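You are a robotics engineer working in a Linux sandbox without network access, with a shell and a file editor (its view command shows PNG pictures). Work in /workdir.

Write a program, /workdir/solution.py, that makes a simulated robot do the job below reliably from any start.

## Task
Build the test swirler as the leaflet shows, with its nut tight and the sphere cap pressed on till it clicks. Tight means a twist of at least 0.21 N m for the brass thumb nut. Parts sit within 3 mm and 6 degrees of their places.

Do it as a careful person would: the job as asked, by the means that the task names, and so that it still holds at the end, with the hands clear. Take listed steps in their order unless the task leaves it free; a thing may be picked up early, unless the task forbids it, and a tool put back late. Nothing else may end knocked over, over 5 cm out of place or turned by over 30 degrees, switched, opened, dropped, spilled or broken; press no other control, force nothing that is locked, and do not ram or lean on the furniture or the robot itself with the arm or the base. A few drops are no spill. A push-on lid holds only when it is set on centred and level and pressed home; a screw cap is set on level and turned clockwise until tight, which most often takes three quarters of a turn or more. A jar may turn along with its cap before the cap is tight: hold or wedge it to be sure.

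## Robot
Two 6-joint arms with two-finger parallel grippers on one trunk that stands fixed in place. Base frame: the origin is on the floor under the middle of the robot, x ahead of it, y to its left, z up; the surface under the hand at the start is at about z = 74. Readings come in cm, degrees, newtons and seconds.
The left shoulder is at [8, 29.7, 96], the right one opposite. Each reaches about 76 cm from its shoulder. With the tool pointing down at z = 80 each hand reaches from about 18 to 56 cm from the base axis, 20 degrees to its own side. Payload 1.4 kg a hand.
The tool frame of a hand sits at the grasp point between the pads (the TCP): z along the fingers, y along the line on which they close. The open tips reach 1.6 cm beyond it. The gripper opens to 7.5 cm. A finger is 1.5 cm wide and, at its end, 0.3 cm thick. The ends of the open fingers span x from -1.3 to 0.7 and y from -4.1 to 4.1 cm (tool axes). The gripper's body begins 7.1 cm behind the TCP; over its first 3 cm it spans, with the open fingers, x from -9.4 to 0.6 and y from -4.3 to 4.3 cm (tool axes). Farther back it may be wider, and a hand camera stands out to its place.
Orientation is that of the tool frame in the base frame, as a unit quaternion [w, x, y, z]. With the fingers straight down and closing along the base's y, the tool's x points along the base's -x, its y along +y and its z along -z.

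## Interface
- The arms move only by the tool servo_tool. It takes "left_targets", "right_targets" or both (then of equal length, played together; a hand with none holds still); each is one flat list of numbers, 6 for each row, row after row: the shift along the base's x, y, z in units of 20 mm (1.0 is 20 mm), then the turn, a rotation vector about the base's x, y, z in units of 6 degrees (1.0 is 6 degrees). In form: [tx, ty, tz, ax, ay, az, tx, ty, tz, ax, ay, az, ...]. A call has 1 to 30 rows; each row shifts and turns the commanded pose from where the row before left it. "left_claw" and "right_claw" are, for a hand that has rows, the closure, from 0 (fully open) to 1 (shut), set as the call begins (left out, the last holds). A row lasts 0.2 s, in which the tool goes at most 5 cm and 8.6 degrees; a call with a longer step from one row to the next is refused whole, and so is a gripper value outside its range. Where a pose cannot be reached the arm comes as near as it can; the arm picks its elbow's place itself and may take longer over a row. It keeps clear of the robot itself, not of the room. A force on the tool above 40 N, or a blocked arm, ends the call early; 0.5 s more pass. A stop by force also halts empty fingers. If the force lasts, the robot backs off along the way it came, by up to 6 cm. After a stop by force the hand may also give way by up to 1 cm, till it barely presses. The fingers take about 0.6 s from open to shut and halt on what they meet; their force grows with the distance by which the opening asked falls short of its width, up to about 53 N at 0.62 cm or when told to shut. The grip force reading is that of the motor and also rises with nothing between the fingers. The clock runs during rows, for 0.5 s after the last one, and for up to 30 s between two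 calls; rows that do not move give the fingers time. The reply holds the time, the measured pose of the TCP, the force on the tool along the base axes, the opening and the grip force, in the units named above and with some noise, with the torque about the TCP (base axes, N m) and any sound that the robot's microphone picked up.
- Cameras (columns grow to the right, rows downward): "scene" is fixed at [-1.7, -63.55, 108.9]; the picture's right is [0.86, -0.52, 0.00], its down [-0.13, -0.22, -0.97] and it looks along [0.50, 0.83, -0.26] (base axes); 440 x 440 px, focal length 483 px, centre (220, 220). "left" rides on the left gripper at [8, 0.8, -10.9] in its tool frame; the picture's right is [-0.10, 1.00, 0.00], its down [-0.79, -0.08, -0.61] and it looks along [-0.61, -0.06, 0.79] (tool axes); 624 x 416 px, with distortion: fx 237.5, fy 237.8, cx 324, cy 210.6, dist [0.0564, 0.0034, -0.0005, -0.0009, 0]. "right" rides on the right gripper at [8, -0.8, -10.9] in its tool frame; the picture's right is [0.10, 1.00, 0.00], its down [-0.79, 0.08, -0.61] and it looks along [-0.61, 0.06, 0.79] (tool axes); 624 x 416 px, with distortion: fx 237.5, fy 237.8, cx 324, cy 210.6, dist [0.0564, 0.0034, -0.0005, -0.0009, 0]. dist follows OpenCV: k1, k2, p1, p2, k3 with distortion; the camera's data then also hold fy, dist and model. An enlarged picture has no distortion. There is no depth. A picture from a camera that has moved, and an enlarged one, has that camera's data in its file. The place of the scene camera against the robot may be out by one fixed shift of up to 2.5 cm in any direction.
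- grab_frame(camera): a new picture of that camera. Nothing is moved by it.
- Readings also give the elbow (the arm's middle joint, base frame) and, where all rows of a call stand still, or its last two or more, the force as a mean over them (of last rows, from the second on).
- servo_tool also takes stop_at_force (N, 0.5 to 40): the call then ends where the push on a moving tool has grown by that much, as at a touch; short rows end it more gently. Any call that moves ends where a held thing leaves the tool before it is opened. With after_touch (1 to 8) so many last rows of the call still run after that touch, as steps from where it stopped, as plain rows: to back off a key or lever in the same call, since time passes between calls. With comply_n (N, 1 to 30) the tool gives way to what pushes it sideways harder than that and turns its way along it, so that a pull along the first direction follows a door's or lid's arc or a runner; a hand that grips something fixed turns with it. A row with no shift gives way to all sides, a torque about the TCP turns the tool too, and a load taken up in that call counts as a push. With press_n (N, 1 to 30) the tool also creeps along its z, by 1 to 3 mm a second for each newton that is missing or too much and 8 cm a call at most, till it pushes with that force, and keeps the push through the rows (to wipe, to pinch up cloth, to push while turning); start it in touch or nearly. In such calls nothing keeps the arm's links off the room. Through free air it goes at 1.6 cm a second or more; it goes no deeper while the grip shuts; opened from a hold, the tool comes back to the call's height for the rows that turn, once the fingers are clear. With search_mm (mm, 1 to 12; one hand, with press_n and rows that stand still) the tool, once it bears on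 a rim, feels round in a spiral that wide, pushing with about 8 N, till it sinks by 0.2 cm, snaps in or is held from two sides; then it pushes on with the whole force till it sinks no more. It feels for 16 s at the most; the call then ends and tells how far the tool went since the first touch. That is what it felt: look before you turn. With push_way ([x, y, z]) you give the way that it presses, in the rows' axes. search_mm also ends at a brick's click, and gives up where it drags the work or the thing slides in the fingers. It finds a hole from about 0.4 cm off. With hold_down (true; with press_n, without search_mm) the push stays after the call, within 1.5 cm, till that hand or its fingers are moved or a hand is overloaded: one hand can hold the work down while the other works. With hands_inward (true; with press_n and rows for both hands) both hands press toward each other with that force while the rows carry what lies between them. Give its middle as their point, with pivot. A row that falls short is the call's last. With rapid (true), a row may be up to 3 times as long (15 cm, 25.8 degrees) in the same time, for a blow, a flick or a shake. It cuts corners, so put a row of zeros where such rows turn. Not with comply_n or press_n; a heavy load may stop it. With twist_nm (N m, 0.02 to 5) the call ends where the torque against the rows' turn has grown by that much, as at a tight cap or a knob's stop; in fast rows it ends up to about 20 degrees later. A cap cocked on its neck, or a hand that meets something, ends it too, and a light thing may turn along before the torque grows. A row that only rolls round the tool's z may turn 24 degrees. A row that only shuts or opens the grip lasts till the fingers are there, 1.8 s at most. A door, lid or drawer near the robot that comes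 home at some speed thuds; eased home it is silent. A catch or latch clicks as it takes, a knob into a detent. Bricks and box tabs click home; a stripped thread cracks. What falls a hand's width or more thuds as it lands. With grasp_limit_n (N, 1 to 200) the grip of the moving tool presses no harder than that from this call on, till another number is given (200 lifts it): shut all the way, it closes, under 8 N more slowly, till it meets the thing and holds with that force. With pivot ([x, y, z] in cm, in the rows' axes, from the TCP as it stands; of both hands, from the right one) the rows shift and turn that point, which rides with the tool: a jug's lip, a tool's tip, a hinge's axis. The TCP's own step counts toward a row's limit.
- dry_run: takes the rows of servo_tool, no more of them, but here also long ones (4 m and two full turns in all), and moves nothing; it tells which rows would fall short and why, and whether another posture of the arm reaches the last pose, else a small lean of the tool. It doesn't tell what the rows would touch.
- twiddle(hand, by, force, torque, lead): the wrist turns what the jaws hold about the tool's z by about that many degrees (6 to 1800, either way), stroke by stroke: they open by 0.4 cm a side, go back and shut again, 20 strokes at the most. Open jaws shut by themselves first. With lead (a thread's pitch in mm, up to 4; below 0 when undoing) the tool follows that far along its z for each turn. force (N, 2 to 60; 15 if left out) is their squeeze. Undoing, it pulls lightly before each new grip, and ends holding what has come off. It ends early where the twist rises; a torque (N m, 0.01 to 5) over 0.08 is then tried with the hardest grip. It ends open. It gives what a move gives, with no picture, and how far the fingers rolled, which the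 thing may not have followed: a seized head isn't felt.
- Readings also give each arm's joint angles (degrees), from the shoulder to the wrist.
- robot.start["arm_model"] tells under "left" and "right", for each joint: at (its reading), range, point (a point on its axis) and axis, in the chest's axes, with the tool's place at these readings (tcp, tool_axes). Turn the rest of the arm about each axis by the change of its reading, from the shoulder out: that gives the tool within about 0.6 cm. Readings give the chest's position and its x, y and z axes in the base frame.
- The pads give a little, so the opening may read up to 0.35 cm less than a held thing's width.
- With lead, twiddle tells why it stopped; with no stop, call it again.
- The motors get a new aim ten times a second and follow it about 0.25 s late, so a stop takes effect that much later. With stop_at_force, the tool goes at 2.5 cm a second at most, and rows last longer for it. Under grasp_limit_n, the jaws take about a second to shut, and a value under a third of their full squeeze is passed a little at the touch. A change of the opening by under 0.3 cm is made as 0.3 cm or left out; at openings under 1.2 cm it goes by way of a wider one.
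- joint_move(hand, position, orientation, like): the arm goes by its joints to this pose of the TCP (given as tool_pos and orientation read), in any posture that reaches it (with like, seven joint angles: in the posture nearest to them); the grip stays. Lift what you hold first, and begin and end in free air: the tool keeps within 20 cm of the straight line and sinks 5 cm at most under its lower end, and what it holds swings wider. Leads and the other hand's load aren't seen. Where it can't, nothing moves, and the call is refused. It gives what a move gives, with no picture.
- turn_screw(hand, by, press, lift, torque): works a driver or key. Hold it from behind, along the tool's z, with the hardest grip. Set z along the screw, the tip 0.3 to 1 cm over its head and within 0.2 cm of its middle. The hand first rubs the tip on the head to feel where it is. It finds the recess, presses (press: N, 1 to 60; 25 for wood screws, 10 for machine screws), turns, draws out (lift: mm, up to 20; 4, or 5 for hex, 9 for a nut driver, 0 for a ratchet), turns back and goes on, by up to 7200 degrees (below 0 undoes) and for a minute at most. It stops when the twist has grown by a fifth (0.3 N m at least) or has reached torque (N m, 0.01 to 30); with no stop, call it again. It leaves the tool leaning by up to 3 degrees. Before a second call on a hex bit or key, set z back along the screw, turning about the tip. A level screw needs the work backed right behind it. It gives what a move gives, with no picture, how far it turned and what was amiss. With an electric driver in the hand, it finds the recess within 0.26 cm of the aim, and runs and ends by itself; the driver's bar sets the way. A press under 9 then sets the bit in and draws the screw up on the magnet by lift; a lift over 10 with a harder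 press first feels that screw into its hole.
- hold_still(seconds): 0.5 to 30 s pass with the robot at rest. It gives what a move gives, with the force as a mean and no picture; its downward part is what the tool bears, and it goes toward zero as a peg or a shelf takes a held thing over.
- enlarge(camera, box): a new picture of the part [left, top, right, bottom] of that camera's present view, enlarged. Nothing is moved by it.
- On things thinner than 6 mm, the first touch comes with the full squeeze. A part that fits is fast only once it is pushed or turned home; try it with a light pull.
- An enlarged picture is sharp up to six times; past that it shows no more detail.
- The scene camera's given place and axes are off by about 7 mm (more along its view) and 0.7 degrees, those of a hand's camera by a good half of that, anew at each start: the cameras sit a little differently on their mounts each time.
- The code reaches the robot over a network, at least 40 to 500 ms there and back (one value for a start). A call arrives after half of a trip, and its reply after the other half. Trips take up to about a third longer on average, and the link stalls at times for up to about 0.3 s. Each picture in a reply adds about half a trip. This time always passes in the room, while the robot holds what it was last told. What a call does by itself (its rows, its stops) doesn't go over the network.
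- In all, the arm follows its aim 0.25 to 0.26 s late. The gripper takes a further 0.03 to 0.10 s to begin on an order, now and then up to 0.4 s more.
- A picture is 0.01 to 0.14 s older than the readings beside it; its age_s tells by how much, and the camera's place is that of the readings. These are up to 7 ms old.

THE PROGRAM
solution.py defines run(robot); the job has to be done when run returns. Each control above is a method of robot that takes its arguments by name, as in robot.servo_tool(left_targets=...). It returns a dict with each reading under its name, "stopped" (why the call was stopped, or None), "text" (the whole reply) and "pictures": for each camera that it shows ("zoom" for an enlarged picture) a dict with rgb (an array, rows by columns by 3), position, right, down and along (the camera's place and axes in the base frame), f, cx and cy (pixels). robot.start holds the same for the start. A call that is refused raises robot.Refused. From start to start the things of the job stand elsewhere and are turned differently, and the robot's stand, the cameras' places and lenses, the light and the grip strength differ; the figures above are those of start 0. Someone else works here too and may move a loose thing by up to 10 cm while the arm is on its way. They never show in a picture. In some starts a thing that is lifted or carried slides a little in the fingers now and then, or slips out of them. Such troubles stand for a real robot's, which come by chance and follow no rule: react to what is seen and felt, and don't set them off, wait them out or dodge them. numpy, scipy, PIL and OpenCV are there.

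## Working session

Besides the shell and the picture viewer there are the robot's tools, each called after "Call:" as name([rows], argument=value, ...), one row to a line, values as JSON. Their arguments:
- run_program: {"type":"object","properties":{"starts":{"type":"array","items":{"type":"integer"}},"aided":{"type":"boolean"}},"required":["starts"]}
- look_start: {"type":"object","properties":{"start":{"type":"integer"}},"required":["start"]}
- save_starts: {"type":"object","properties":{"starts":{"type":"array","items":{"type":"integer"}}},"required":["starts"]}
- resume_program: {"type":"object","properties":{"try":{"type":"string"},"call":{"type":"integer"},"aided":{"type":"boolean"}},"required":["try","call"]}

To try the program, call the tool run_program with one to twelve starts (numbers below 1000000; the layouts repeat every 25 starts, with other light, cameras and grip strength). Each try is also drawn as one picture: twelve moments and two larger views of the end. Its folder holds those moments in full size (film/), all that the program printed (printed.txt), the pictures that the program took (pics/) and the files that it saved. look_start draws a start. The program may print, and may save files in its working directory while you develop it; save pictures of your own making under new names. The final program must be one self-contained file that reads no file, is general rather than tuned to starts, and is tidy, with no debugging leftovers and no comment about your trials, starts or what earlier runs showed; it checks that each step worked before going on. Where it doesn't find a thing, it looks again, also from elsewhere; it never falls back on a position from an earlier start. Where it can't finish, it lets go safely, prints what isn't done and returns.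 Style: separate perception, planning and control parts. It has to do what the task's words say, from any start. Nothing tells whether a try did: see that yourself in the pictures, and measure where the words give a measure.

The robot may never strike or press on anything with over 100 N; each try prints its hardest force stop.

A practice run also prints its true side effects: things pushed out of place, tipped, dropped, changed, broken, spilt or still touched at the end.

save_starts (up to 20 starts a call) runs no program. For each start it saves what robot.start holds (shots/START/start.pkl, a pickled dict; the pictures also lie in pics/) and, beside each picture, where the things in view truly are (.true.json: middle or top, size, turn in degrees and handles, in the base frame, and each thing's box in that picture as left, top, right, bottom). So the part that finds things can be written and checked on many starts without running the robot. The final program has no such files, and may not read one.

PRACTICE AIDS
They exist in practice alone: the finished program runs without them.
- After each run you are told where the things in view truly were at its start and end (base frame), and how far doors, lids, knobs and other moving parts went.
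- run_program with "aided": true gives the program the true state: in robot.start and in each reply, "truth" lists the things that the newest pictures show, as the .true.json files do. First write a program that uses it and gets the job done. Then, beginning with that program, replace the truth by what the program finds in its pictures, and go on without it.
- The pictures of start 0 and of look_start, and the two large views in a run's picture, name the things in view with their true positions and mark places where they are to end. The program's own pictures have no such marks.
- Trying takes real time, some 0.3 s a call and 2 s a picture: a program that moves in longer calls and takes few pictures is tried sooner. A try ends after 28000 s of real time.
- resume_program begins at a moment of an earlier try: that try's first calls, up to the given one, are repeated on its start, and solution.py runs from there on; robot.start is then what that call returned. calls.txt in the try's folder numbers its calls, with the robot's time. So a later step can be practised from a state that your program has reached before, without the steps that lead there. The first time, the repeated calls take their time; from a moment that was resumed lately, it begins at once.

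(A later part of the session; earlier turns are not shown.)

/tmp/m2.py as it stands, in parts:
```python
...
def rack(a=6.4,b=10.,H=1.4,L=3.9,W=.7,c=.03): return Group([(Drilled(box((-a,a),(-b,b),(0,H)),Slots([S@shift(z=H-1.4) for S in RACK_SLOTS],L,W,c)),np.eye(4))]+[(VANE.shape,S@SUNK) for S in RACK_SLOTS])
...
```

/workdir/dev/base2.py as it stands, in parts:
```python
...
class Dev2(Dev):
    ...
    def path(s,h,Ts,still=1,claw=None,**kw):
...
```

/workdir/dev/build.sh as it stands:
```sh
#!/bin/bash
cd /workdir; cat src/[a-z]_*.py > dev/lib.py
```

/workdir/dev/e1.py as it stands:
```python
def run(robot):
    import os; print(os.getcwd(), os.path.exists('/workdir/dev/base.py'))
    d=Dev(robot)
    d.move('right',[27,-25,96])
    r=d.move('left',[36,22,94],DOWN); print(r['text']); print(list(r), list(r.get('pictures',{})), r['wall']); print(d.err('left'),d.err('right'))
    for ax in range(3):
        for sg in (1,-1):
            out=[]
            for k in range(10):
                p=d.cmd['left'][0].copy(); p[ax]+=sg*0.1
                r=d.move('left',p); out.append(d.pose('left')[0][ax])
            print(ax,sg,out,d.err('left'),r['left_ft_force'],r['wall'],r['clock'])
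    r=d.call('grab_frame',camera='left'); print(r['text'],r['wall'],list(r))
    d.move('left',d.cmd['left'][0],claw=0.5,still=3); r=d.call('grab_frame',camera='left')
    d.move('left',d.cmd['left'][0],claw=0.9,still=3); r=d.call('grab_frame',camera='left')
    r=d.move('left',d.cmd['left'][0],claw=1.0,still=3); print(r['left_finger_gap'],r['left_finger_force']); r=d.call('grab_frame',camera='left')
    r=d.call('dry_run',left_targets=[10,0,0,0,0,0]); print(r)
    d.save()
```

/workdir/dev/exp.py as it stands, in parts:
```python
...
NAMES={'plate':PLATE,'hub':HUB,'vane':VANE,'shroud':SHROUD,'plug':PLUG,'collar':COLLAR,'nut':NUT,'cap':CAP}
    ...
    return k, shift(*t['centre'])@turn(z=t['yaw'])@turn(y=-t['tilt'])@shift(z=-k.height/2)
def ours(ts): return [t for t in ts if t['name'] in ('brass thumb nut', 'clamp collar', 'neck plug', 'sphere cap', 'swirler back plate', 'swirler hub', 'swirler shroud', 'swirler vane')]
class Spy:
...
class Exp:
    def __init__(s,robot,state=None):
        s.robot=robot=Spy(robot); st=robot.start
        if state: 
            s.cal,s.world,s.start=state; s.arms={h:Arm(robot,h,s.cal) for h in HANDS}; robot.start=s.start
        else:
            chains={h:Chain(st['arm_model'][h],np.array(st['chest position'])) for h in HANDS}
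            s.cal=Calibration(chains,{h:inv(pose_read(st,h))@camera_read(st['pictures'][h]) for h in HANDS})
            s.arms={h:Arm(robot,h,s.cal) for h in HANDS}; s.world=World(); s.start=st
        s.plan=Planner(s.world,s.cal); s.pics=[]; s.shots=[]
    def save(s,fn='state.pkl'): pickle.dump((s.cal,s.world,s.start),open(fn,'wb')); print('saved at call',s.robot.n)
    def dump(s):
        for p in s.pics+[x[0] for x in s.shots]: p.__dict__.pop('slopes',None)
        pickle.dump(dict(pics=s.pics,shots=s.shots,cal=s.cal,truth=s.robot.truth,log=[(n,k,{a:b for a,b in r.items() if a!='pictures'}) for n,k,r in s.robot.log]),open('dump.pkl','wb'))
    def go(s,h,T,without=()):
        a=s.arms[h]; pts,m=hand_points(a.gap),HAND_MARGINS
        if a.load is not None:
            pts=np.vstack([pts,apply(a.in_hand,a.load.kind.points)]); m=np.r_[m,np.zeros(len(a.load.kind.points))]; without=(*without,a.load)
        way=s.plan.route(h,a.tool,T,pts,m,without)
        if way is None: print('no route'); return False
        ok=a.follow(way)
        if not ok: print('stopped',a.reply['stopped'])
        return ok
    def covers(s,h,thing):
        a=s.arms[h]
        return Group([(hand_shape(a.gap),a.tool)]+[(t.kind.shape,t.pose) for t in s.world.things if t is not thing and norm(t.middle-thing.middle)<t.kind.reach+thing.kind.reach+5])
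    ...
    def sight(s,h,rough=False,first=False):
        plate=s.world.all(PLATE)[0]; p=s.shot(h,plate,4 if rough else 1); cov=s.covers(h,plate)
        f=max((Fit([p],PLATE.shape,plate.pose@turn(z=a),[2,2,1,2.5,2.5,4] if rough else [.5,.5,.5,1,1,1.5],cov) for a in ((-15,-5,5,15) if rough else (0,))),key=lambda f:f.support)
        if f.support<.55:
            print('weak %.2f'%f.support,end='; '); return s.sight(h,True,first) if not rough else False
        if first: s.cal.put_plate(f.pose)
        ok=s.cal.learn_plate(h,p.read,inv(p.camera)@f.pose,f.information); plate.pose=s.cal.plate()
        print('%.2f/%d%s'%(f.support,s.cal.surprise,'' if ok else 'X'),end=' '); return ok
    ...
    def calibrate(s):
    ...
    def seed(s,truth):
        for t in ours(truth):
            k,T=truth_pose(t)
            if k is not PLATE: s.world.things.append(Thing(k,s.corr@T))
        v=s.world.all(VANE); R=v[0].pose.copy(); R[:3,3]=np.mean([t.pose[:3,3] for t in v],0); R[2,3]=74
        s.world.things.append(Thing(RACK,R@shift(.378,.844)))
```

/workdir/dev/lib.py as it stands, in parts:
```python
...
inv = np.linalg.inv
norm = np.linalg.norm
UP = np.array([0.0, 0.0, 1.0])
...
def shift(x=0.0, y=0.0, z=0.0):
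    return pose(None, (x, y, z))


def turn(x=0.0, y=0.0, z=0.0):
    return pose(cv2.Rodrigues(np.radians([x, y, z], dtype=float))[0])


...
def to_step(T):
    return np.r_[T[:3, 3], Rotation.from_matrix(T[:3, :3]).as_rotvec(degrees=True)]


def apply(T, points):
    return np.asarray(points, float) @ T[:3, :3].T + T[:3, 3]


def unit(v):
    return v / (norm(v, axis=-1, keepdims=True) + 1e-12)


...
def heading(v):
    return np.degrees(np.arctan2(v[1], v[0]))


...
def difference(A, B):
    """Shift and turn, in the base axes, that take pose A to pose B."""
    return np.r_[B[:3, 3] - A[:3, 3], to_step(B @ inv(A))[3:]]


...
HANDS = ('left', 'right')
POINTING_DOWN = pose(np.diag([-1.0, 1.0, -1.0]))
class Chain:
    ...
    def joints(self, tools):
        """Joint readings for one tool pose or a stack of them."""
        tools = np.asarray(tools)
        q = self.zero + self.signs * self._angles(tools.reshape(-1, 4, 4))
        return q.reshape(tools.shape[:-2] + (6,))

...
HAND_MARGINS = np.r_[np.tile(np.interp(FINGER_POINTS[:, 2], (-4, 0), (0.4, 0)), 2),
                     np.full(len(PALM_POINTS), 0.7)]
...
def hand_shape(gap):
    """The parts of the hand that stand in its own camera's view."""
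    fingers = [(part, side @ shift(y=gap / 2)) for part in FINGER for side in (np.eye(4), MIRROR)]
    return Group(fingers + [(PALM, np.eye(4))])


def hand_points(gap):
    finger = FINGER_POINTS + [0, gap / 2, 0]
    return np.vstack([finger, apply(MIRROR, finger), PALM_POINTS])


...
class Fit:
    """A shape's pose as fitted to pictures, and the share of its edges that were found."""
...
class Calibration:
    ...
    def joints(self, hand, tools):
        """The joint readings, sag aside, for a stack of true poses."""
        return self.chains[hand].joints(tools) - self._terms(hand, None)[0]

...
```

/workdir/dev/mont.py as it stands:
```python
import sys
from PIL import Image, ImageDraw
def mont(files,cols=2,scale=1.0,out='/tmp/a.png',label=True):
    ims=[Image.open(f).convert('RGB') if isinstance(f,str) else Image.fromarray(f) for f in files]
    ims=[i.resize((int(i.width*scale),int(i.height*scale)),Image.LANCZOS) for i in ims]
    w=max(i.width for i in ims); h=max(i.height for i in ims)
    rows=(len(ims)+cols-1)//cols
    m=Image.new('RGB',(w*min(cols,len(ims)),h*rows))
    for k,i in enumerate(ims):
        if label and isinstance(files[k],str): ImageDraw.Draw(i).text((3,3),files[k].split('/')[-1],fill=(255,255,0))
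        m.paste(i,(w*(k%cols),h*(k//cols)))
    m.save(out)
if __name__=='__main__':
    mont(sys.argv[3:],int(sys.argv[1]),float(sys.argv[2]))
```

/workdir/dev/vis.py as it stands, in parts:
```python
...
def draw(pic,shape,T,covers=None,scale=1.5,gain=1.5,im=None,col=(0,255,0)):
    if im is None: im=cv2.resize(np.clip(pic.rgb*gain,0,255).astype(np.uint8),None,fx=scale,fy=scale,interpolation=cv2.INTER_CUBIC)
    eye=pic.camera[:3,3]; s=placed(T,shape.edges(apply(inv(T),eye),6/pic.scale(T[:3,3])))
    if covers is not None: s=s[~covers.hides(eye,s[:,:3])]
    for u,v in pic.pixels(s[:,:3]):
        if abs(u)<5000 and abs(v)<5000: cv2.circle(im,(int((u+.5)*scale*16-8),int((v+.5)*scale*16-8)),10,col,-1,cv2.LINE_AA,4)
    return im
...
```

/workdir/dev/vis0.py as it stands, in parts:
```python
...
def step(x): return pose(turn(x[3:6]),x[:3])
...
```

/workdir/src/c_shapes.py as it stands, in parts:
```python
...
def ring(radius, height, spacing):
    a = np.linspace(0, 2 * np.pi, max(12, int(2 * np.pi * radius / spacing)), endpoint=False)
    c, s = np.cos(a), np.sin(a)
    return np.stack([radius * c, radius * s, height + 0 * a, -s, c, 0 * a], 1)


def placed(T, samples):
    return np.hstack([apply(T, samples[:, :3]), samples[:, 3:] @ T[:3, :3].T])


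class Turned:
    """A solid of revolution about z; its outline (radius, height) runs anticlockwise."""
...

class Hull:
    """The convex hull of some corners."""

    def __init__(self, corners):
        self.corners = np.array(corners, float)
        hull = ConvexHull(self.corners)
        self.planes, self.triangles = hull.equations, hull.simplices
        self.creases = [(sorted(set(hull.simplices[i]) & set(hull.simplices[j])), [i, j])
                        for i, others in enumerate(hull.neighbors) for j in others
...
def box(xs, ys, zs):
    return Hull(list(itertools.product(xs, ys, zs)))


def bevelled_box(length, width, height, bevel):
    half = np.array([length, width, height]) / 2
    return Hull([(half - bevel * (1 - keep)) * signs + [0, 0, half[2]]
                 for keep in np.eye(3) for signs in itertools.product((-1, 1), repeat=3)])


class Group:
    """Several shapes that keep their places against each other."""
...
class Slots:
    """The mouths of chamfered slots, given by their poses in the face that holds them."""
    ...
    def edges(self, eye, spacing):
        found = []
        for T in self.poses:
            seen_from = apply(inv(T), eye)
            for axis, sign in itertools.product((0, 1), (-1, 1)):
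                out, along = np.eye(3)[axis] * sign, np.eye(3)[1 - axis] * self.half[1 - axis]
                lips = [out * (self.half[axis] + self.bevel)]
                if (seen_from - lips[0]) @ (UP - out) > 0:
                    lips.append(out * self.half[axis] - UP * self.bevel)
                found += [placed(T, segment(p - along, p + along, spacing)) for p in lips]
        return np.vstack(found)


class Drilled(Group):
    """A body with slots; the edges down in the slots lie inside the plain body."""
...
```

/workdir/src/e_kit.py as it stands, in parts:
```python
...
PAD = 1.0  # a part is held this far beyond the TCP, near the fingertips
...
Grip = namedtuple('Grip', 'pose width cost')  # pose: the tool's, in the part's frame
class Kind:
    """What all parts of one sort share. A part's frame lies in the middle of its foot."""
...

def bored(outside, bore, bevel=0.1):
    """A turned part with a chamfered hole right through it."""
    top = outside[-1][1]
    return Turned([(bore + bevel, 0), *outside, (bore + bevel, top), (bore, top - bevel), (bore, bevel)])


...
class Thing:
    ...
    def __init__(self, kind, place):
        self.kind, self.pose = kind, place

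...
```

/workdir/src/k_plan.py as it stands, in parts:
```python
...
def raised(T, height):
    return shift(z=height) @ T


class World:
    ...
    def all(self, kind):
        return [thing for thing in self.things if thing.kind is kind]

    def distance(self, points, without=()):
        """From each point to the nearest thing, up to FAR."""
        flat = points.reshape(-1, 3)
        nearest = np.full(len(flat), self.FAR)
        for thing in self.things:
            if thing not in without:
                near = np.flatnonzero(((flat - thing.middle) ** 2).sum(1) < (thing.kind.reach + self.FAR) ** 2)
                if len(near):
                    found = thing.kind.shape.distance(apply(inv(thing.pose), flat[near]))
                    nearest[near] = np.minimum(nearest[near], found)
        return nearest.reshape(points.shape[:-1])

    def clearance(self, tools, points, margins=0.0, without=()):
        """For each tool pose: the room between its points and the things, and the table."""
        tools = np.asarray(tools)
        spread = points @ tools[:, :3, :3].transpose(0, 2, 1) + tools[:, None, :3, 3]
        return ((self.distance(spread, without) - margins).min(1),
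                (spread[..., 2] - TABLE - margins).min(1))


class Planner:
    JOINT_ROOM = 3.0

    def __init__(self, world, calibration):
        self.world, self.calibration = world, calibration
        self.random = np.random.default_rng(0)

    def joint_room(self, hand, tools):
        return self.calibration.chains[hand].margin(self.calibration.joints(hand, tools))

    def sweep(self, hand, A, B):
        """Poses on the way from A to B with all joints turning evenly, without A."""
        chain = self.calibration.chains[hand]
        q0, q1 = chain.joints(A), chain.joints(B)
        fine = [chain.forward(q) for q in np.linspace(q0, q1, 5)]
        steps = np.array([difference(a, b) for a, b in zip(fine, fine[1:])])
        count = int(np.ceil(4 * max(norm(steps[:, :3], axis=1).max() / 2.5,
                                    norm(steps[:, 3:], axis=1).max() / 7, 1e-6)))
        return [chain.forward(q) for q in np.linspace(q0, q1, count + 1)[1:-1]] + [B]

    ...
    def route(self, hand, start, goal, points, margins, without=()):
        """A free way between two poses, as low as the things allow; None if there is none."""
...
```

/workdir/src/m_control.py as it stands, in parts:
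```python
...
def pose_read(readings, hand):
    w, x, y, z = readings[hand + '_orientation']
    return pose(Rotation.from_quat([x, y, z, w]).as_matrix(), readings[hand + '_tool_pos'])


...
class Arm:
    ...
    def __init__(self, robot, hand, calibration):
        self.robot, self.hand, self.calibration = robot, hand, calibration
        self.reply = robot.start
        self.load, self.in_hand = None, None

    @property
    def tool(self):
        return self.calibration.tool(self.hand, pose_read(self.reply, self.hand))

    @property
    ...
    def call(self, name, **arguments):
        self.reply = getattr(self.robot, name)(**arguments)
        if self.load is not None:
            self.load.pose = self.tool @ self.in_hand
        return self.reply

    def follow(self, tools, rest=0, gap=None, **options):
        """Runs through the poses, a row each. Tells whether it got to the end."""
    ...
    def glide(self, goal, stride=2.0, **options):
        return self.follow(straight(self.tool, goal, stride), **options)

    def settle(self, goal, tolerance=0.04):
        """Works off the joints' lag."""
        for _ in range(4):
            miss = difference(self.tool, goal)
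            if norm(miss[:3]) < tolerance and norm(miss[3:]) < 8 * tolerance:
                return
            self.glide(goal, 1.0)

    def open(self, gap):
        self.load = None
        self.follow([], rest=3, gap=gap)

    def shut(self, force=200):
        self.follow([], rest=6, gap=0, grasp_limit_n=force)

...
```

View /tmp/a.png

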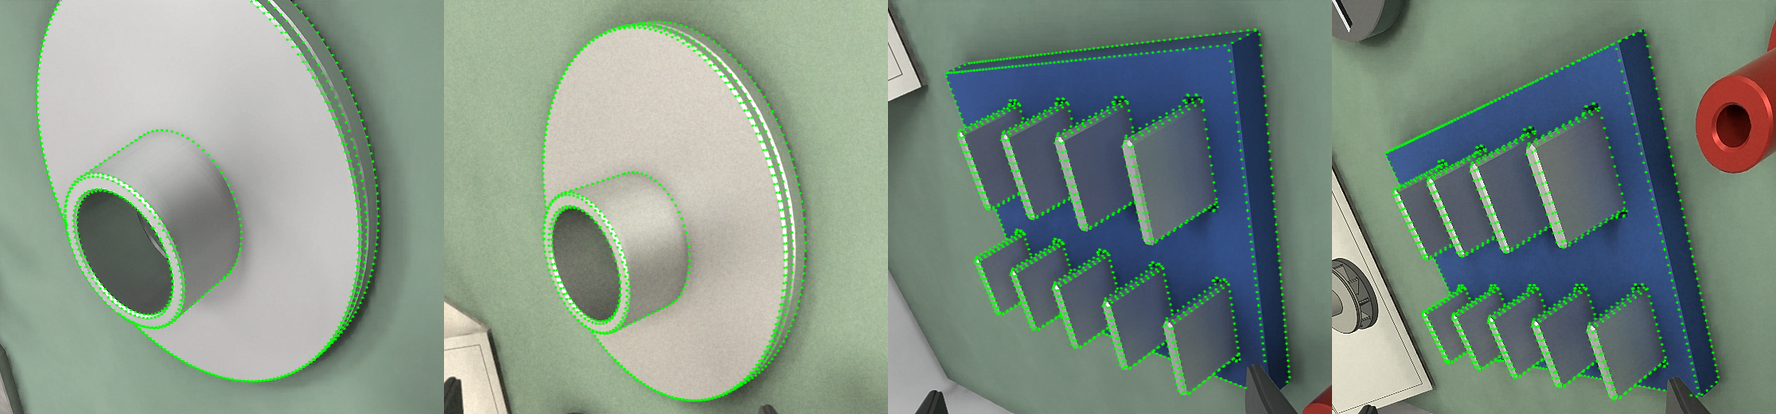

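```bash
cd /workdir
python3 - <<'E'
s=open('src/c_shapes.py').read()
s=s.replace('''class Hull:''','''class Ball:
    def __init__(self, radius):
        self.radius = radius

    def distance(self, points):
        return norm(points, axis=-1) - self.radius

    def hides(self, eye, points):
        rays = unit(eye - points)
        nearest = np.maximum(-(points * rays).sum(1), 0)[:, None] * rays + points
        return self.distance(nearest) < -0.02

    def edges(self, eye, spacing):
        sine = self.radius / norm(eye)
        facing = turn(z=heading(eye)) @ turn(y=np.degrees(np.arccos(unit(eye)[2])))
        return placed(facing, ring(self.radius * np.sqrt(1 - sine ** 2), self.radius * sine, spacing))

    def surface(self, spacing=1.0):
        return np.vstack([ring(self.radius * np.cos(a), self.radius * np.sin(a), spacing)[:, :3]
                          for a in np.radians(np.arange(-90, 91, 30))])


class Hull:''')
s=s.replace("if (seen_from - lips[0]) @ (UP - out) > 0:","if self.bevel and (seen_from - lips[0]) @ (UP - out) > 0:")
open('src/c_shapes.py','w').write(s)
s=open('src/e_kit.py').read()
s=s[:s.index("def bored(")]+'''def bored(outside, bore, recess=(), bevel=0.085):
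    """A turned part with a chamfered hole right through it, and maybe a recess underneath."""
    foot, top = (recess[-1][1] if recess else 0), outside[-1][1]
    return Turned([*outside, (bore + bevel, top), (bore, top - bevel),
                   (bore, foot + bevel), (bore + bevel, foot), *recess[::-1], outside[0]])


def shoulder(radius, height, bevel=0.06):
    return (radius, height - bevel), (radius - bevel, height)


PLATE_TOP, ROD_TOP, SLOT_DEPTH = 1.4, 13.56, 1.0
SLOTS = [turn(z=40 * k) @ shift(4.705, 0, PLATE_TOP) @ turn(z=30) for k in range(9)]
RACK_SLOTS = [shift(x, 3.8 * k, PLATE_TOP) for x in (-3.4, 3.4) for k in range(-2, 3)][:9]
SUNK = shift(z=-SLOT_DEPTH)

PLATE = Kind(
    'back plate', 'dark',
    Drilled(Turned([(0, 0), (7, 0), *shoulder(7, PLATE_TOP, 0.05), (0.4, PLATE_TOP),
                    *shoulder(0.4, ROD_TOP, 0.1), (0, ROD_TOP)], unmarked=(4,)),
            Slots(SLOTS, 3.655, 0.55, 0.1)),
    holds=[(0.8, 8.8, 0, 0), (0.8, 10.5, 0, 0.3)])
RACK = Kind(
    'rack', 'blue',
    Drilled(box((-6.73, 6.73), (-9.43, 9.43), (0, PLATE_TOP)), Slots(RACK_SLOTS, 3.92, 0.8, 0)))
HUB = Kind(
    'hub', 'red',
    bored([(2.2, 0), *shoulder(2.2, 0.4), (1.5, 0.4), *shoulder(1.5, 1), (1, 1), *shoulder(1, 5.4)], 0.435),
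    holds=[(2.0, 4.7, 0, 0), (2.0, 5.2, 0, 0.5), (2.0, 4.0, 0, 0)],
    seats=[shift(z=PLATE_TOP)], travel=ROD_TOP - PLATE_TOP)
VANE = Kind(
    'vane', 'light', bevelled_box(3.6, 0.5, 4.2, 0.085),
    holds=[(width, height, spin, cost) for width, spin in ((0.5, 0), (3.6, 90))
           for height, cost in ((2.8, 0), (3.5, 0.4))],
    seats=[slot @ SUNK for slot in SLOTS], travel=SLOT_DEPTH,
    spins=[turn(), turn(z=180)], reversible=True)
SHROUD = Kind(
    'shroud', 'light',
    bored([(6.85, 0), (6.85, 0.64), *shoulder(6.85, 0.98), (2.6, 0.98), *shoulder(2.6, 4)], 2.085,
          recess=[(6.5, 0), (6.5, 0.6)]),
    holds=[(5.2, 2.4, 0, 0), (5.2, 3.2, 0, 0.3)], seats=[shift(z=4.0)], travel=ROD_TOP - 4.0)
PLUG = Kind(
    'neck plug', 'blue',
    bored([(2, 0), (2, 0.65), (2.6, 0.65), *shoulder(2.6, 1.09), (1.1, 1.09), *shoulder(1.1, 2.3)], 0.45),
    holds=[(2.2, 1.9, 0, 0), (2.2, 2.15, 0, 0.3)], seats=[shift(z=7.35)], travel=ROD_TOP - 7.35)
COLLAR = Kind(
    'collar', 'black', bored([(1.04, 0), (1.1, 0.06), *shoulder(1.1, 0.8)], 0.435),
    holds=[(2.2, 0.77, 0, 0), (2.2, 1.0, 0, 0.3)], seats=[shift(z=9.65)], travel=ROD_TOP - 9.65,
    reversible=True)
NUT = Kind(
    'nut', 'brass', bored([(0.8, 0), (0.8, 0.39), (1.43, 0.39), (1.43, 1.5)], 0.425),
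    holds=[(2.95, 0.95, 0, 0), (2.95, 1.2, 0, 0.3)], seats=[shift(z=ROD_TOP - 0.1)], travel=0.1)
CAP = Kind(
    'sphere cap', 'light',
    Group([(Turned([(0.505, 0), (0.84, 0), (0.9, 0.06), (0.9, 0.9), *shoulder(0.9, 1.18), (0, 1.18),
                    (0, 0.9), (0.42, 0.9), (0.42, 0.085)]), np.eye(4)), (Ball(1.0), shift(z=2.2))]),
    holds=[(2.0, 2.2, 0, 0), (1.8, 0.65, 0, 0)], seats=[shift(z=ROD_TOP - 0.9)], travel=0.9,
    tilts=(0, 45, 55, 65, 75, -55, -65))


class Thing:
    """One part, and where it is believed to be: on the table, or in a host that carries it."""

    def __init__(self, kind, place, host=None):
        self.kind = kind
        self.put(place, host)

    def put(self, place, host=None):
        self.host, self.local = host, place if host is None else inv(host.pose) @ place

    @property
    def pose(self):
        return self.local if self.host is None else self.host.pose @ self.local

    @property
    def middle(self):
        return apply(self.pose, self.kind.middle)


'''
open('src/e_kit.py','w').write(s)

s=open('src/m_control.py').read()
s=s.replace('''        self.reply = robot.start
        self.load, self.in_hand = None, None

    @property
    def tool(self):
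        return self.calibration.tool(self.hand, pose_read(self.reply, self.hand))
''','''        self.reply = robot.start

    @property
    def pose(self):
        """The tool's true pose."""
        return self.calibration.tool(self.hand, pose_read(self.reply, self.hand))
''').replace('''        if self.load is not None:
            self.load.pose = self.tool @ self.in_hand
''','').replace("        self.load = None\n","").replace("self.tool","self.pose")
open('src/m_control.py','w').write(s)

s=open('src/k_plan.py').read()
s=s.replace('''    def distance(self, points, without=()):
        """From each point to the nearest thing, up to FAR."""
        flat = points.reshape(-1, 3)
        nearest = np.full(len(flat), self.FAR)
        for thing in self.things:
            if thing not in without:
                near = np.flatnonzero(((flat - thing.middle) ** 2).sum(1) < (thing.kind.reach + self.FAR) ** 2)
                if len(near):
                    found = thing.kind.shape.distance(apply(inv(thing.pose), flat[near]))
                    nearest[near] = np.minimum(nearest[near], found)
        return nearest.reshape(points.shape[:-1])
''','''    def carried_by(self, host):
        """All that goes where the host goes."""
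        direct = [thing for thing in self.things if thing.host is host]
        return direct + [other for thing in direct for other in self.carried_by(thing)]

    def distance(self, points, without=()):
        """From each point to the nearest thing, up to FAR."""
        flat = points.reshape(-1, 3)
        low, high = flat.min(0), flat.max(0)
        nearest = np.full(len(flat), self.FAR)
        for thing in self.things:
            if thing in without:
                continue
            middle, reach = thing.middle, thing.kind.reach + self.FAR
            if norm(np.clip(middle, low, high) - middle) < reach:
                near = np.flatnonzero(((flat - middle) ** 2).sum(1) < reach ** 2)
                found = thing.kind.shape.distance(apply(inv(thing.pose), flat[near]))
                nearest[near] = np.minimum(nearest[near], found)
        return nearest.reshape(points.shape[:-1])
''')
s=s.replace('''class Planner:
    JOINT_ROOM = 3.0
''','''Transfer = namedtuple('Transfer', 'cost hand thing grip symmetry')
Target = namedtuple('Target', 'host places travel')  # places: in the host's frame


def places_of(target, kind):
    """All poses in which a part of this kind fills the target, in its host's frame."""
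    return np.array([place @ S for place in target.places for S in kind.symmetries])


def frame_of(target):
    return np.eye(4) if target.host is None else target.host.pose


class Planner:
    JOINT_ROOM = 3.0
    APPROACH = 3.5  # the hand comes straight down from this high
    HOVER = 1.5  # a part is lined up this high over the mouth of its seat
    OPENING, LETTING_GO = 1.4, 0.8  # the gap beyond a part's width
''')
s=s.replace('''    def sweep(self''','''    def posture_costs(self, hand, tools, rise):
        """How awkward each tool pose is; infinite if it, or the way up from it, is out of reach."""
        room = np.minimum(self.joint_room(hand, tools), self.joint_room(hand, raised(tools, rise)))
        roll = np.nan_to_num(self.calibration.joints(hand, tools)[:, 5])
        cost = (np.degrees(np.arccos(np.clip(-tools[:, 2, 2], -1, 1))) / 50 + 3 * abs(tools[:, 2, 1])
                + np.maximum(15 - room, 0) / 12 + abs(roll) / 300)
        return np.where(room > self.JOINT_ROOM, cost, np.inf)

    def best_pose(self, hand, tools, rise, gap, without):
        """The cost and index of the best of some tool poses, to be left straight upward."""
        costs, best = self.posture_costs(hand, tools, rise), (np.inf, None)
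        heights = np.linspace(0, rise, 2 + int(rise / 3))
        for i in np.argsort(costs):
            if costs[i] >= best[0]:
                break
            things, table = self.world.clearance([raised(tools[i], h) for h in heights],
                                                 hand_points(gap), HAND_MARGINS, without)
            if min(things.min(), table.min()) > 0.08:
                best = min(best, (costs[i] + 1.5 * max(0, 1 - things.min()) ** 2, i), key=lambda b: b[0])
        return best

    def placing(self, hand, thing, grip, target):
        """The cost of the best place in the target for a part held so, and that place."""
        places = places_of(target, thing.kind)
        cost, i = self.best_pose(hand, frame_of(target) @ places @ grip.pose, target.travel + self.HOVER,
                                 grip.width + self.LETTING_GO, [thing] + self.world.carried_by(thing))
        return cost, None if i is None else places[i]

    def transfer(self, things, target, hands=HANDS):
        """The best way to take one of the things into the target in one grip; None if there is none."""
        kind, options = things[0].kind, []
        places = frame_of(target) @ places_of(target, kind)
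        for hand, grip in itertools.product(hands, kind.grips):
            fixed = grip.cost + 0.5 * hands.index(hand)
            placing = self.posture_costs(hand, places @ grip.pose, target.travel + self.HOVER).min()
            for thing in things:
                tools = thing.pose @ kind.symmetries @ grip.pose
                least = fixed + placing + self.posture_costs(hand, tools, self.APPROACH).min()
                options.append((least, fixed, hand, thing, grip, tools))
        best, placings = Transfer(np.inf, None, None, None, None), {}
        for least, fixed, hand, thing, grip, tools in sorted(options, key=lambda option: option[0]):
            if least >= best.cost:
                break
            key = hand, id(grip)
            if key not in placings:
                placings[key] = self.placing(hand, thing, grip, target)[0]
            if fixed + placings[key] < best.cost:
                cost, i = self.best_pose(hand, tools, self.APPROACH, grip.width + self.OPENING,
                                         [thing] + self.world.carried_by(thing))
                if fixed + placings[key] + cost < best.cost:
                    best = Transfer(fixed + placings[key] + cost, hand, thing, grip, kind.symmetries[i])
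        return None if best.hand is None else best

    def sweep(self''')
open('src/k_plan.py','w').write(s)
E
cat > src/i_eyes.py <<'E'
# =============================================================================
# Perception: measuring things from close by
# =============================================================================

class Eyes:
    GOOD = 0.45  # the share of a shape's edges that has to be found

    def __init__(self, world, calibration):
        self.world, self.calibration = world, calibration

    def close_up(self, arm, thing, slack):
        points = apply(thing.pose, thing.kind.points)
        return arm.picture(points + unit(points - thing.middle) * slack)

    def fit(self, arm, picture, thing, frame, doubt, turns=((0, 0, 0),)):
        """Fits a thing with all that it carries; doubt and turns count in the given frame."""
        own = [thing] + self.world.carried_by(thing)
        shape = Group([(part.kind.shape, inv(frame) @ part.pose) for part in own])
        covers = Group([(hand_shape(arm.gap), arm.pose)] + [
            (other.kind.shape, other.pose) for other in self.world.things if other not in own
            and norm(other.middle - thing.middle) < other.kind.reach + thing.kind.reach + 5])
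        best = max((Fit([picture], shape, frame @ turn(*angles), doubt, covers) for angles in turns),
                   key=lambda fit: fit.support)
        best.motion = best.pose @ inv(frame)
        return best

    def standing(self, arm, thing, focus=None):
        """Measures a thing on the table that is about where it was; None if it isn't."""
        picture = self.close_up(arm, focus or thing, 1.5 if focus is None else 3.5)
        frame = shift(*thing.pose[:3, 3])
        fit = self.fit(arm, picture, thing, frame, (0.6, 0.6, 0.2, 0.4, 0.4, 2))
        if fit.support < self.GOOD:
            return None
        seen = fit.motion @ thing.pose
        thing.put(frame @ shift(*fit.step[:2]) @ turn(z=fit.step[5]) @ inv(frame) @ thing.pose)
        return seen

    def held(self, arm, thing):
        """Measures how a thing sits in the fingers; False if it isn't seen there."""
        picture = self.close_up(arm, thing, 0.8)
        fit = self.fit(arm, picture, thing, arm.pose @ shift(z=PAD), (0.25, 0.1, 0.25, 1, 3, 2))
        if fit.support < self.GOOD:
            return False
        thing.put(fit.motion @ thing.pose, arm)
        return True


E
cat > src/n_job.py <<'E'
# =============================================================================
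# Control: taking parts and putting them down
# =============================================================================

class Trouble(Exception):
    pass


class Handler:
    def __init__(self, arms, world, planner, eyes):
        self.arms, self.world, self.planner, self.eyes = arms, world, planner, eyes

    def travel(self, arm, goal):
        load = self.world.carried_by(arm)
        points = np.vstack([hand_points(arm.gap)]
                           + [apply(inv(arm.pose) @ thing.pose, thing.kind.points) for thing in load])
        margins = np.r_[HAND_MARGINS, np.zeros(len(points) - len(HAND_MARGINS))]
        way = self.planner.route(arm.hand, arm.pose, goal, points, margins, load)
        if way is None:
            raise Trouble('no free way')
        if not arm.follow(way):
            raise Trouble(arm.reply['stopped'])

    def park(self, arm):
        home = shift(25, self.planner.calibration.chains[arm.hand].base[1], 98) @ POINTING_DOWN
        if norm(difference(arm.pose, home)[:3]) > 3:
            self.travel(arm, home)

    def arm(self, hand):
        """An arm to work with; the other one gets out of its way."""
        self.park(self.arms[HANDS[1 - HANDS.index(hand)]])
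        return self.arms[hand]

    def take(self, transfer):
        arm, thing, grip = self.arm(transfer.hand), transfer.thing, transfer.grip
        thing.put(thing.pose @ transfer.symmetry, thing.host)
        arm.open(grip.width + Planner.OPENING)
        self.travel(arm, raised(thing.pose @ grip.pose, Planner.APPROACH))
        base = thing.host or thing
        seen = self.eyes.standing(arm, base, thing.host and thing)
        if seen is None:
            raise Trouble('not seen')
        goal = seen @ inv(base.pose) @ thing.pose @ grip.pose
        arm.glide(raised(goal, 2.5))
        if not arm.glide(goal, 0.5, stop_at_force=12):
            raise Trouble('touch')
        arm.settle(goal)
        arm.shut()
        note('shut', thing.kind.name, arm.gap, grip.width, difference(goal, arm.pose))
        if abs(arm.gap - grip.width + 0.15) > 0.35:
            raise Trouble('missed')
        thing.put(arm.pose @ inv(grip.pose), arm)
        arm.glide(raised(arm.pose, Planner.APPROACH), 0.7)
        return arm

    def put(self, arm, thing, target):
        grip = Grip(inv(thing.local), arm.gap, 0)
        cost, place = self.planner.placing(arm.hand, thing, grip, target)
        if place is None:
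            raise Trouble('no place')
        hover = target.travel + Planner.HOVER + (3 if thing.kind is VANE else 0)
        self.travel(arm, raised(frame_of(target) @ place @ grip.pose, hover))
        note('held', self.eyes.held(arm, thing))
        frame = np.eye(4) if target.host is None else self.eyes.standing(arm, target.host)
        if frame is None:
            note('host not seen')
            frame = target.host.pose
        goal = frame @ place @ inv(thing.local)
        arm.glide(raised(goal, target.travel + 0.4), 1.0)
        arm.settle(raised(goal, target.travel + 0.3))
        note('mouth', difference(goal, arm.pose), arm.reply[arm.hand + '_ft_force'])
        done = arm.glide(raised(goal, -0.2), 0.4, stop_at_force=10)
        note('down', done, difference(goal, arm.pose), arm.reply[arm.hand + '_ft_force'])
        return frame_of(target) @ place

    def release(self, arm, thing, place, host):
        arm.open(arm.gap + Planner.LETTING_GO + 0.2)
        thing.put(place, host)
        arm.glide(raised(arm.pose, Planner.APPROACH), 1.0)


E
python3 - <<'E'
s=open('/workdir/dev/exp.py').read()
s=s.replace("a.tool","a.pose").replace("s.arms[h].tool","s.arms[h].pose")
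old=s[s.index("    def go(s,h"):s.index("    def covers")]
s=s.replace(old,"    def go(s,h,T): s.H.travel(s.arms[h],T); return True\n")
s=s.replace("s.pics=[]; s.shots=[]","s.pics=[]; s.shots=[]; s.eyes=Eyes(s.world,s.cal); s.H=Handler(s.arms,s.world,s.plan,s.eyes); lib.SPY=robot")
s=s.replace("plate.pose=s.cal.plate()","plate.put(s.cal.plate())")
s=s.replace("        s.world.things.append(Thing(RACK,R@shift(.378,.844)))","        rack=Thing(RACK,R@shift(.378,.844)); s.world.things.append(rack)\n        for t,S in zip(v,RACK_SLOTS): t.put(rack.pose@S@SUNK,rack)")
s=s.replace('''            s.cal,s.world,s.start=state; s.arms={h:Arm(robot,h,s.cal) for h in HANDS}; robot.start=s.start''','''            s.cal,s.world,s.start,s.arms=pickle.load(open(state,'rb'))
            for a in s.arms.values(): a.robot=robot; a.reply=st if 'left_tool_pos' in st else a.reply
            K={k.name:k for k in (*NAMES.values(),RACK)}
            for t in s.world.things: t.kind=K[t.kind]
            robot.start=s.start''')
old=s[s.index("    def save(s"):s.index("    def dump")]
s=s.replace(old,'''    def save(s,fn='state.pkl'):
        K=[t.kind for t in s.world.things]
        for t in s.world.things: t.kind=t.kind.name
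        for a in s.arms.values(): a.robot=None
        pickle.dump((s.cal,s.world,s.start,s.arms),open(fn,'wb')); print('saved',fn,'at call',s.robot.n)
        for t,k in zip(s.world.things,K): t.kind=k
        for a in s.arms.values(): a.robot=s.robot
    def tell(s,name):
        return [(t['centre'],t['yaw'],t['tilt']) for t in s.robot.truth if t['name'].endswith(name)]
''')
s=s.replace("def ours(",'''def note(*a): print(lib.SPY.n,*[np.round(x,2) if isinstance(x,(np.ndarray,float)) else x for x in a])
lib.note=note
_fit=Eyes.fit
def fit(self,arm,picture,thing,*a,**k):
    import vis,os
    f=_fit(self,arm,picture,thing,*a,**k); note('  fit',thing.kind.name,f.support,f.count,f.step)
    os.makedirs('fits',exist_ok=True)
    im=vis.draw(picture,f.shape,f.pose,f.covers,scale=1,gain=1.3); cv2.putText(im,'%d %s %.2f'%(lib.SPY.n,thing.kind.name,f.support),(4,16),0,.6,(255,255,0),2)
    cv2.imwrite('fits/%04d_%s.jpg'%(lib.SPY.n,thing.kind.name.split()[-1]),im[...,::-1]); return f
Eyes.fit=fit
def ours(''')
open('/workdir/dev/exp.py','w').write(s)
E
bash dev/build.sh
cat > solution.py <<'E'
import sys; sys.path.insert(0,'/workdir/dev')
from exp import *
import traceback
def move(e,things,target,hands=HANDS):
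    tr=e.plan.transfer(things,target,hands)
    if tr is None: note('no transfer',things[0].kind.name); return False
    note('==',tr.thing.kind.name,tr.hand,tr.cost,'w',tr.grip.width,to_step(inv(POINTING_DOWN)@tr.grip.pose))
    a=e.H.take(tr); note('lifted',a.reply[a.hand+'_ft_force'])
    place=e.H.put(a,tr.thing,target); e.H.release(a,tr.thing,place,target.host); return tr.thing
def run(robot):
    e=Exp(robot); e.calibrate()
    seen={}
    for t in robot.start['truth']+[t for p in e.pics for t in p.truth]:
        if t['name']!='swirler vane': seen[t['name']]=t
        else: seen[tuple(np.round(t['centre'],0))]=t
    e.seed(seen.values()); e.save('s0.pkl')
    try:
        plate=e.world.all(PLATE)[0]
        move(e,[plate],Target(None,[shift(45,11,74)],0),('left',)); note(e.tell('plate')); e.save('s1.pkl')
        move(e,e.world.all(HUB),Target(plate,HUB.seats,HUB.travel)); note(e.tell('hub'),e.tell('plate')); e.save('s2.pkl')
        seats=list(VANE.seats)
        for k in range(3):
            v=move(e,[t for t in e.world.all(VANE) if t.host is not plate],Target(plate,seats,VANE.travel))
            if not v: break
            seats=[S for S in seats if norm(S[:2,3]-v.local[:2,3])>1]; note([t for t in e.tell('vane') if t[0][1]<20])
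    except Exception: traceback.print_exc()
    e.dump()
E
```

```text
(no output)
```

Call:
run_program(starts=[8], aided=true)

```text
start 8: the program ran to its end; ended at 158 s after 113 calls; force stops 0; side effects: none; picture: runs/009_start8/film.png
truly, at the start (base frame, cm): swirler back plate middle [49.9, 7.2, 80.8], turned 87.0 degrees; swirler vane middle [45.6, 31.1, 76.5], turned -95.0 degrees; swirler vane middle [45.1, 24.3, 76.5], turned -95.0 degrees; swirler vane middle [49.4, 30.8, 76.5], turned -95.0 degrees; swirler vane middle [48.9, 24.0, 76.5], turned -95.0 degrees; swirler vane middle [53.2, 30.5, 76.5], turned -95.0 degrees; swirler vane middle [52.6, 23.7, 76.5], turned -95.0 degrees; swirler vane middle [57.0, 30.1, 76.5], turned -95.0 degrees; swirler vane middle [56.4, 23.4, 76.5], turned -95.0 degrees; swirler vane middle [60.8, 29.8, 76.5], turned -95.0 degrees; swirler hub middle [37.9, 31.3, 76.7], turned 37.0 degrees; swirler shroud middle [39.3, -15.8, 76.0], turned 36.0 degrees; neck plug middle [32.6, 17.8, 75.1], turned 135.0 degrees; clamp collar middle [53.3, -9.5, 74.4], turned 34.0 degrees; brass thumb nut middle [31.1, 7.1, 74.7], turned -154.0 degrees; sphere cap middle [37.2, 2.4, 75.0], turned 76.0 degrees
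truly, at the end (base frame, cm): swirler back plate middle [44.8, 12.0, 80.8], turned 91.0 degrees; swirler vane middle [45.6, 31.1, 76.5], turned -95.0 degrees; swirler vane middle [45.1, 24.3, 76.5], turned -95.0 degrees; swirler vane middle [49.4, 30.8, 76.5], turned -95.0 degrees; swirler vane middle [48.9, 24.0, 76.5], turned -95.0 degrees; swirler vane middle [53.2, 30.5, 76.5], turned -95.0 degrees; swirler vane middle [52.6, 23.7, 76.5], turned -95.0 degrees; swirler vane middle [57.0, 30.1, 76.5], turned -95.0 degrees; swirler vane middle [56.4, 23.4, 76.5], turned -95.0 degrees; swirler vane middle [60.8, 29.8, 76.5], turned -95.0 degrees; swirler hub middle [44.8, 12.0, 78.1], turned -148.0 degrees; swirler shroud middle [39.3, -15.8, 76.0], turned 36.0 degrees; neck plug middle [32.6, 17.8, 75.1], turned 135.0 degrees; clamp collar middle [53.3, -9.5, 74.4], turned 34.0 degrees; brass thumb nut middle [31.1, 7.1, 74.7], turned -154.0 degrees; sphere cap middle [37.2, 2.4, 75.0], turned 76.0 degrees
left fingers 0.89 True 5; left fingers 0.86 True 1; 0.75/0 0.71/2 0.79/13 0.80/11 0.80/10 0.80/6 0.78/3 
right fingers 0.92 True 1; right fingers 0.9 True 0; 0.81/853X 0.84/7 0.83/4 0.86/4 0.85/37 0.80/16 0.84/12 
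frame [49.99  6.08 85.2 ] [49.9  7.2 87. ]
saved s0.pkl at call 67
67 == back plate left 0.94 w 0.8 [  0.26   0.   -11.47   0.   -15.     0.  ]
70   fit back plate 0.81 985 [-0.14 -0.04 -0.06 -0.16  0.04 -0.1 ]
77 shut back plate 0.73 0.8 [ 0.09  0.02  0.16 -0.02 -0.24  0.28]
78 lifted [-3.8, 2.2, -13.4]
80   fit back plate 0.73 1360 [ 0.03 -0.15  0.17  0.64 -4.25  2.62]
80 held True
85 mouth [ 0.06 -0.03  0.31  0.04  0.01  0.06] [0.6, -0.5, -15.1]
86 down True [ 0.01 -0.02  0.09  0.04  0.01  0.06] [1.8, -1.3, -12.8]
88 [([44.8, 12.0, 80.8], 91.0, 0)]
saved s1.pkl at call 88
88 == hub left 1.44 w 2.0 [-0.42  0.   -5.61  0.   25.    0.  ]
91   fit hub 0.87 823 [-0.63  0.09 -0.1   0.31  0.76  0.  ]
98 shut hub 1.85 2.0 [-0.01  0.07 -0.03 -0.05 -0.09  0.06]
99 lifted [-3.6, -1.9, -0.5]
102   fit hub 0.74 1021 [-0.09 -0.25 -0.06  0.11  0.08  0.2 ]
102 held True
103   fit back plate 0.8 861 [-0.09  0.26 -0.02  0.04 -0.15 -0.2 ]
108 mouth [-0.08 -0.08 12.46  0.01  0.08  0.04] [1.1, -2.4, 0.0]
110 down True [-0.15 -0.2   0.18 -0.14 -0.18 -0.14] [1.6, -1.2, -0.7]
112 [([44.8, 12.0, 78.1], -148.0, 0)] [([44.8, 12.0, 80.8], 91.0, 0)]
saved s2.pkl at call 112
112 == vane left 0.4 w 0.5 [ 0.   0.  -3.8  0.   0.   0. ]
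Traceback (most recent call last):
  File "solution.py", line 23, in run
    v=move(e,[t for t in e.world.all(VANE) if t.host is not plate],Target(plate,seats,VANE.travel))
  File "solution.py", line 8, in move
    a=e.H.take(tr); note('lifted',a.reply[a.hand+'_ft_force'])
  File "/workdir/dev/lib.py", line 1158, in take
    self.travel(arm, raised(thing.pose @ grip.pose, Planner.APPROACH))
    ~~~~~~~~~~~^^^^^^^^^^^^^^^^^^^^^^^^^^^^^^^^^^^^^^^^^^^^^^^^^^^^^^^
  File "/workdir/dev/lib.py", line 1140, in travel
    raise Trouble('no free way')
lib.Trouble: no free way
```

```bash
cd /workdir; python3 dev/mont.py 3 0.8 runs/009_start8/fits/*.jpg; python3 - <<'E'
import pickle,sys
sys.path.insert(0,'dev')
d=pickle.load(open('runs/009_start8/dump.pkl','rb'))
for i in (73,74,76,77,85,86,109): n,k,r=d['log'][i]; print(i+1,n,{a:b for a,b in k.items() if 'targets' not in a},[l for l in r['text'].split('\n') if not l.startswith(('right','chest','left_elbow','left_joint','left_orient','left joints'))])
E
```

```text
74 servo_tool {} ['clock: 100.8', 'left_tool_pos: [49.59, 7.41, 85.33]', 'left_ft_force: [-0.1, 0.4, -0.7]', 'left_ft_torque: [0.0, -0.03, 0.04]', 'left_finger_gap: 2.16', 'left_finger_force: 0.1']
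75 servo_tool {} ['clock: 101.6', 'left_tool_pos: [49.53, 7.39, 85.41]', 'left_ft_force: [-0.8, 0.7, 0.2]', 'left_ft_torque: [0.0, 0.01, -0.07]', 'left_finger_gap: 2.16', 'left_finger_force: 0.0']
77 servo_tool {'grasp_limit_n': 200, 'left_claw': 1.0} ['clock: 104.4', 'left_tool_pos: [49.69, 7.43, 85.6]', 'left_ft_force: [2.4, -1.1, 1.8]', 'left_mean force: [1.62, -1.04, 0.89]', 'left_ft_torque: [0.02, 0.06, 0.0]', 'left_finger_gap: 0.73', 'left_finger_force: 58.3']
78 servo_tool {} ['clock: 106.0', 'left_tool_pos: [48.99, 7.81, 85.77]', 'left_ft_force: [-3.8, 2.2, -13.4]', 'left_ft_torque: [0.05, -0.12, -0.06]', 'left_finger_gap: 0.73', 'left_finger_force: 58.1']
86 servo_tool {'stop_at_force': 10} ['clock: 113.1', 'left_tool_pos: [44.72, 12.24, 85.81]', 'left_ft_force: [1.8, -1.3, -12.8]', 'left_ft_torque: [-0.06, 0.01, 0.0]', 'left_finger_gap: 0.73', 'left_finger_force: 57.7']
87 servo_tool {'left_claw': 0.7693333333333333} ['clock: 114.3', 'left_tool_pos: [46.51, 11.51, 90.16]', 'left_ft_force: [-0.5, 0.4, 0.1]', 'left_mean force: [0.37, -0.38, -2.02]', 'left_ft_torque: [-0.04, 0.02, -0.02]', 'left_finger_gap: 1.71', 'left_finger_force: 0.3']
110 servo_tool {'stop_at_force': 10} ['clock: 153.0', 'left_tool_pos: [44.66, 11.74, 81.04]', 'left_ft_force: [1.6, -1.2, -0.7]', 'left_ft_torque: [0.0, 0.03, -0.03]', 'left_finger_gap: 1.85', 'left_finger_force: 58.1']
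```

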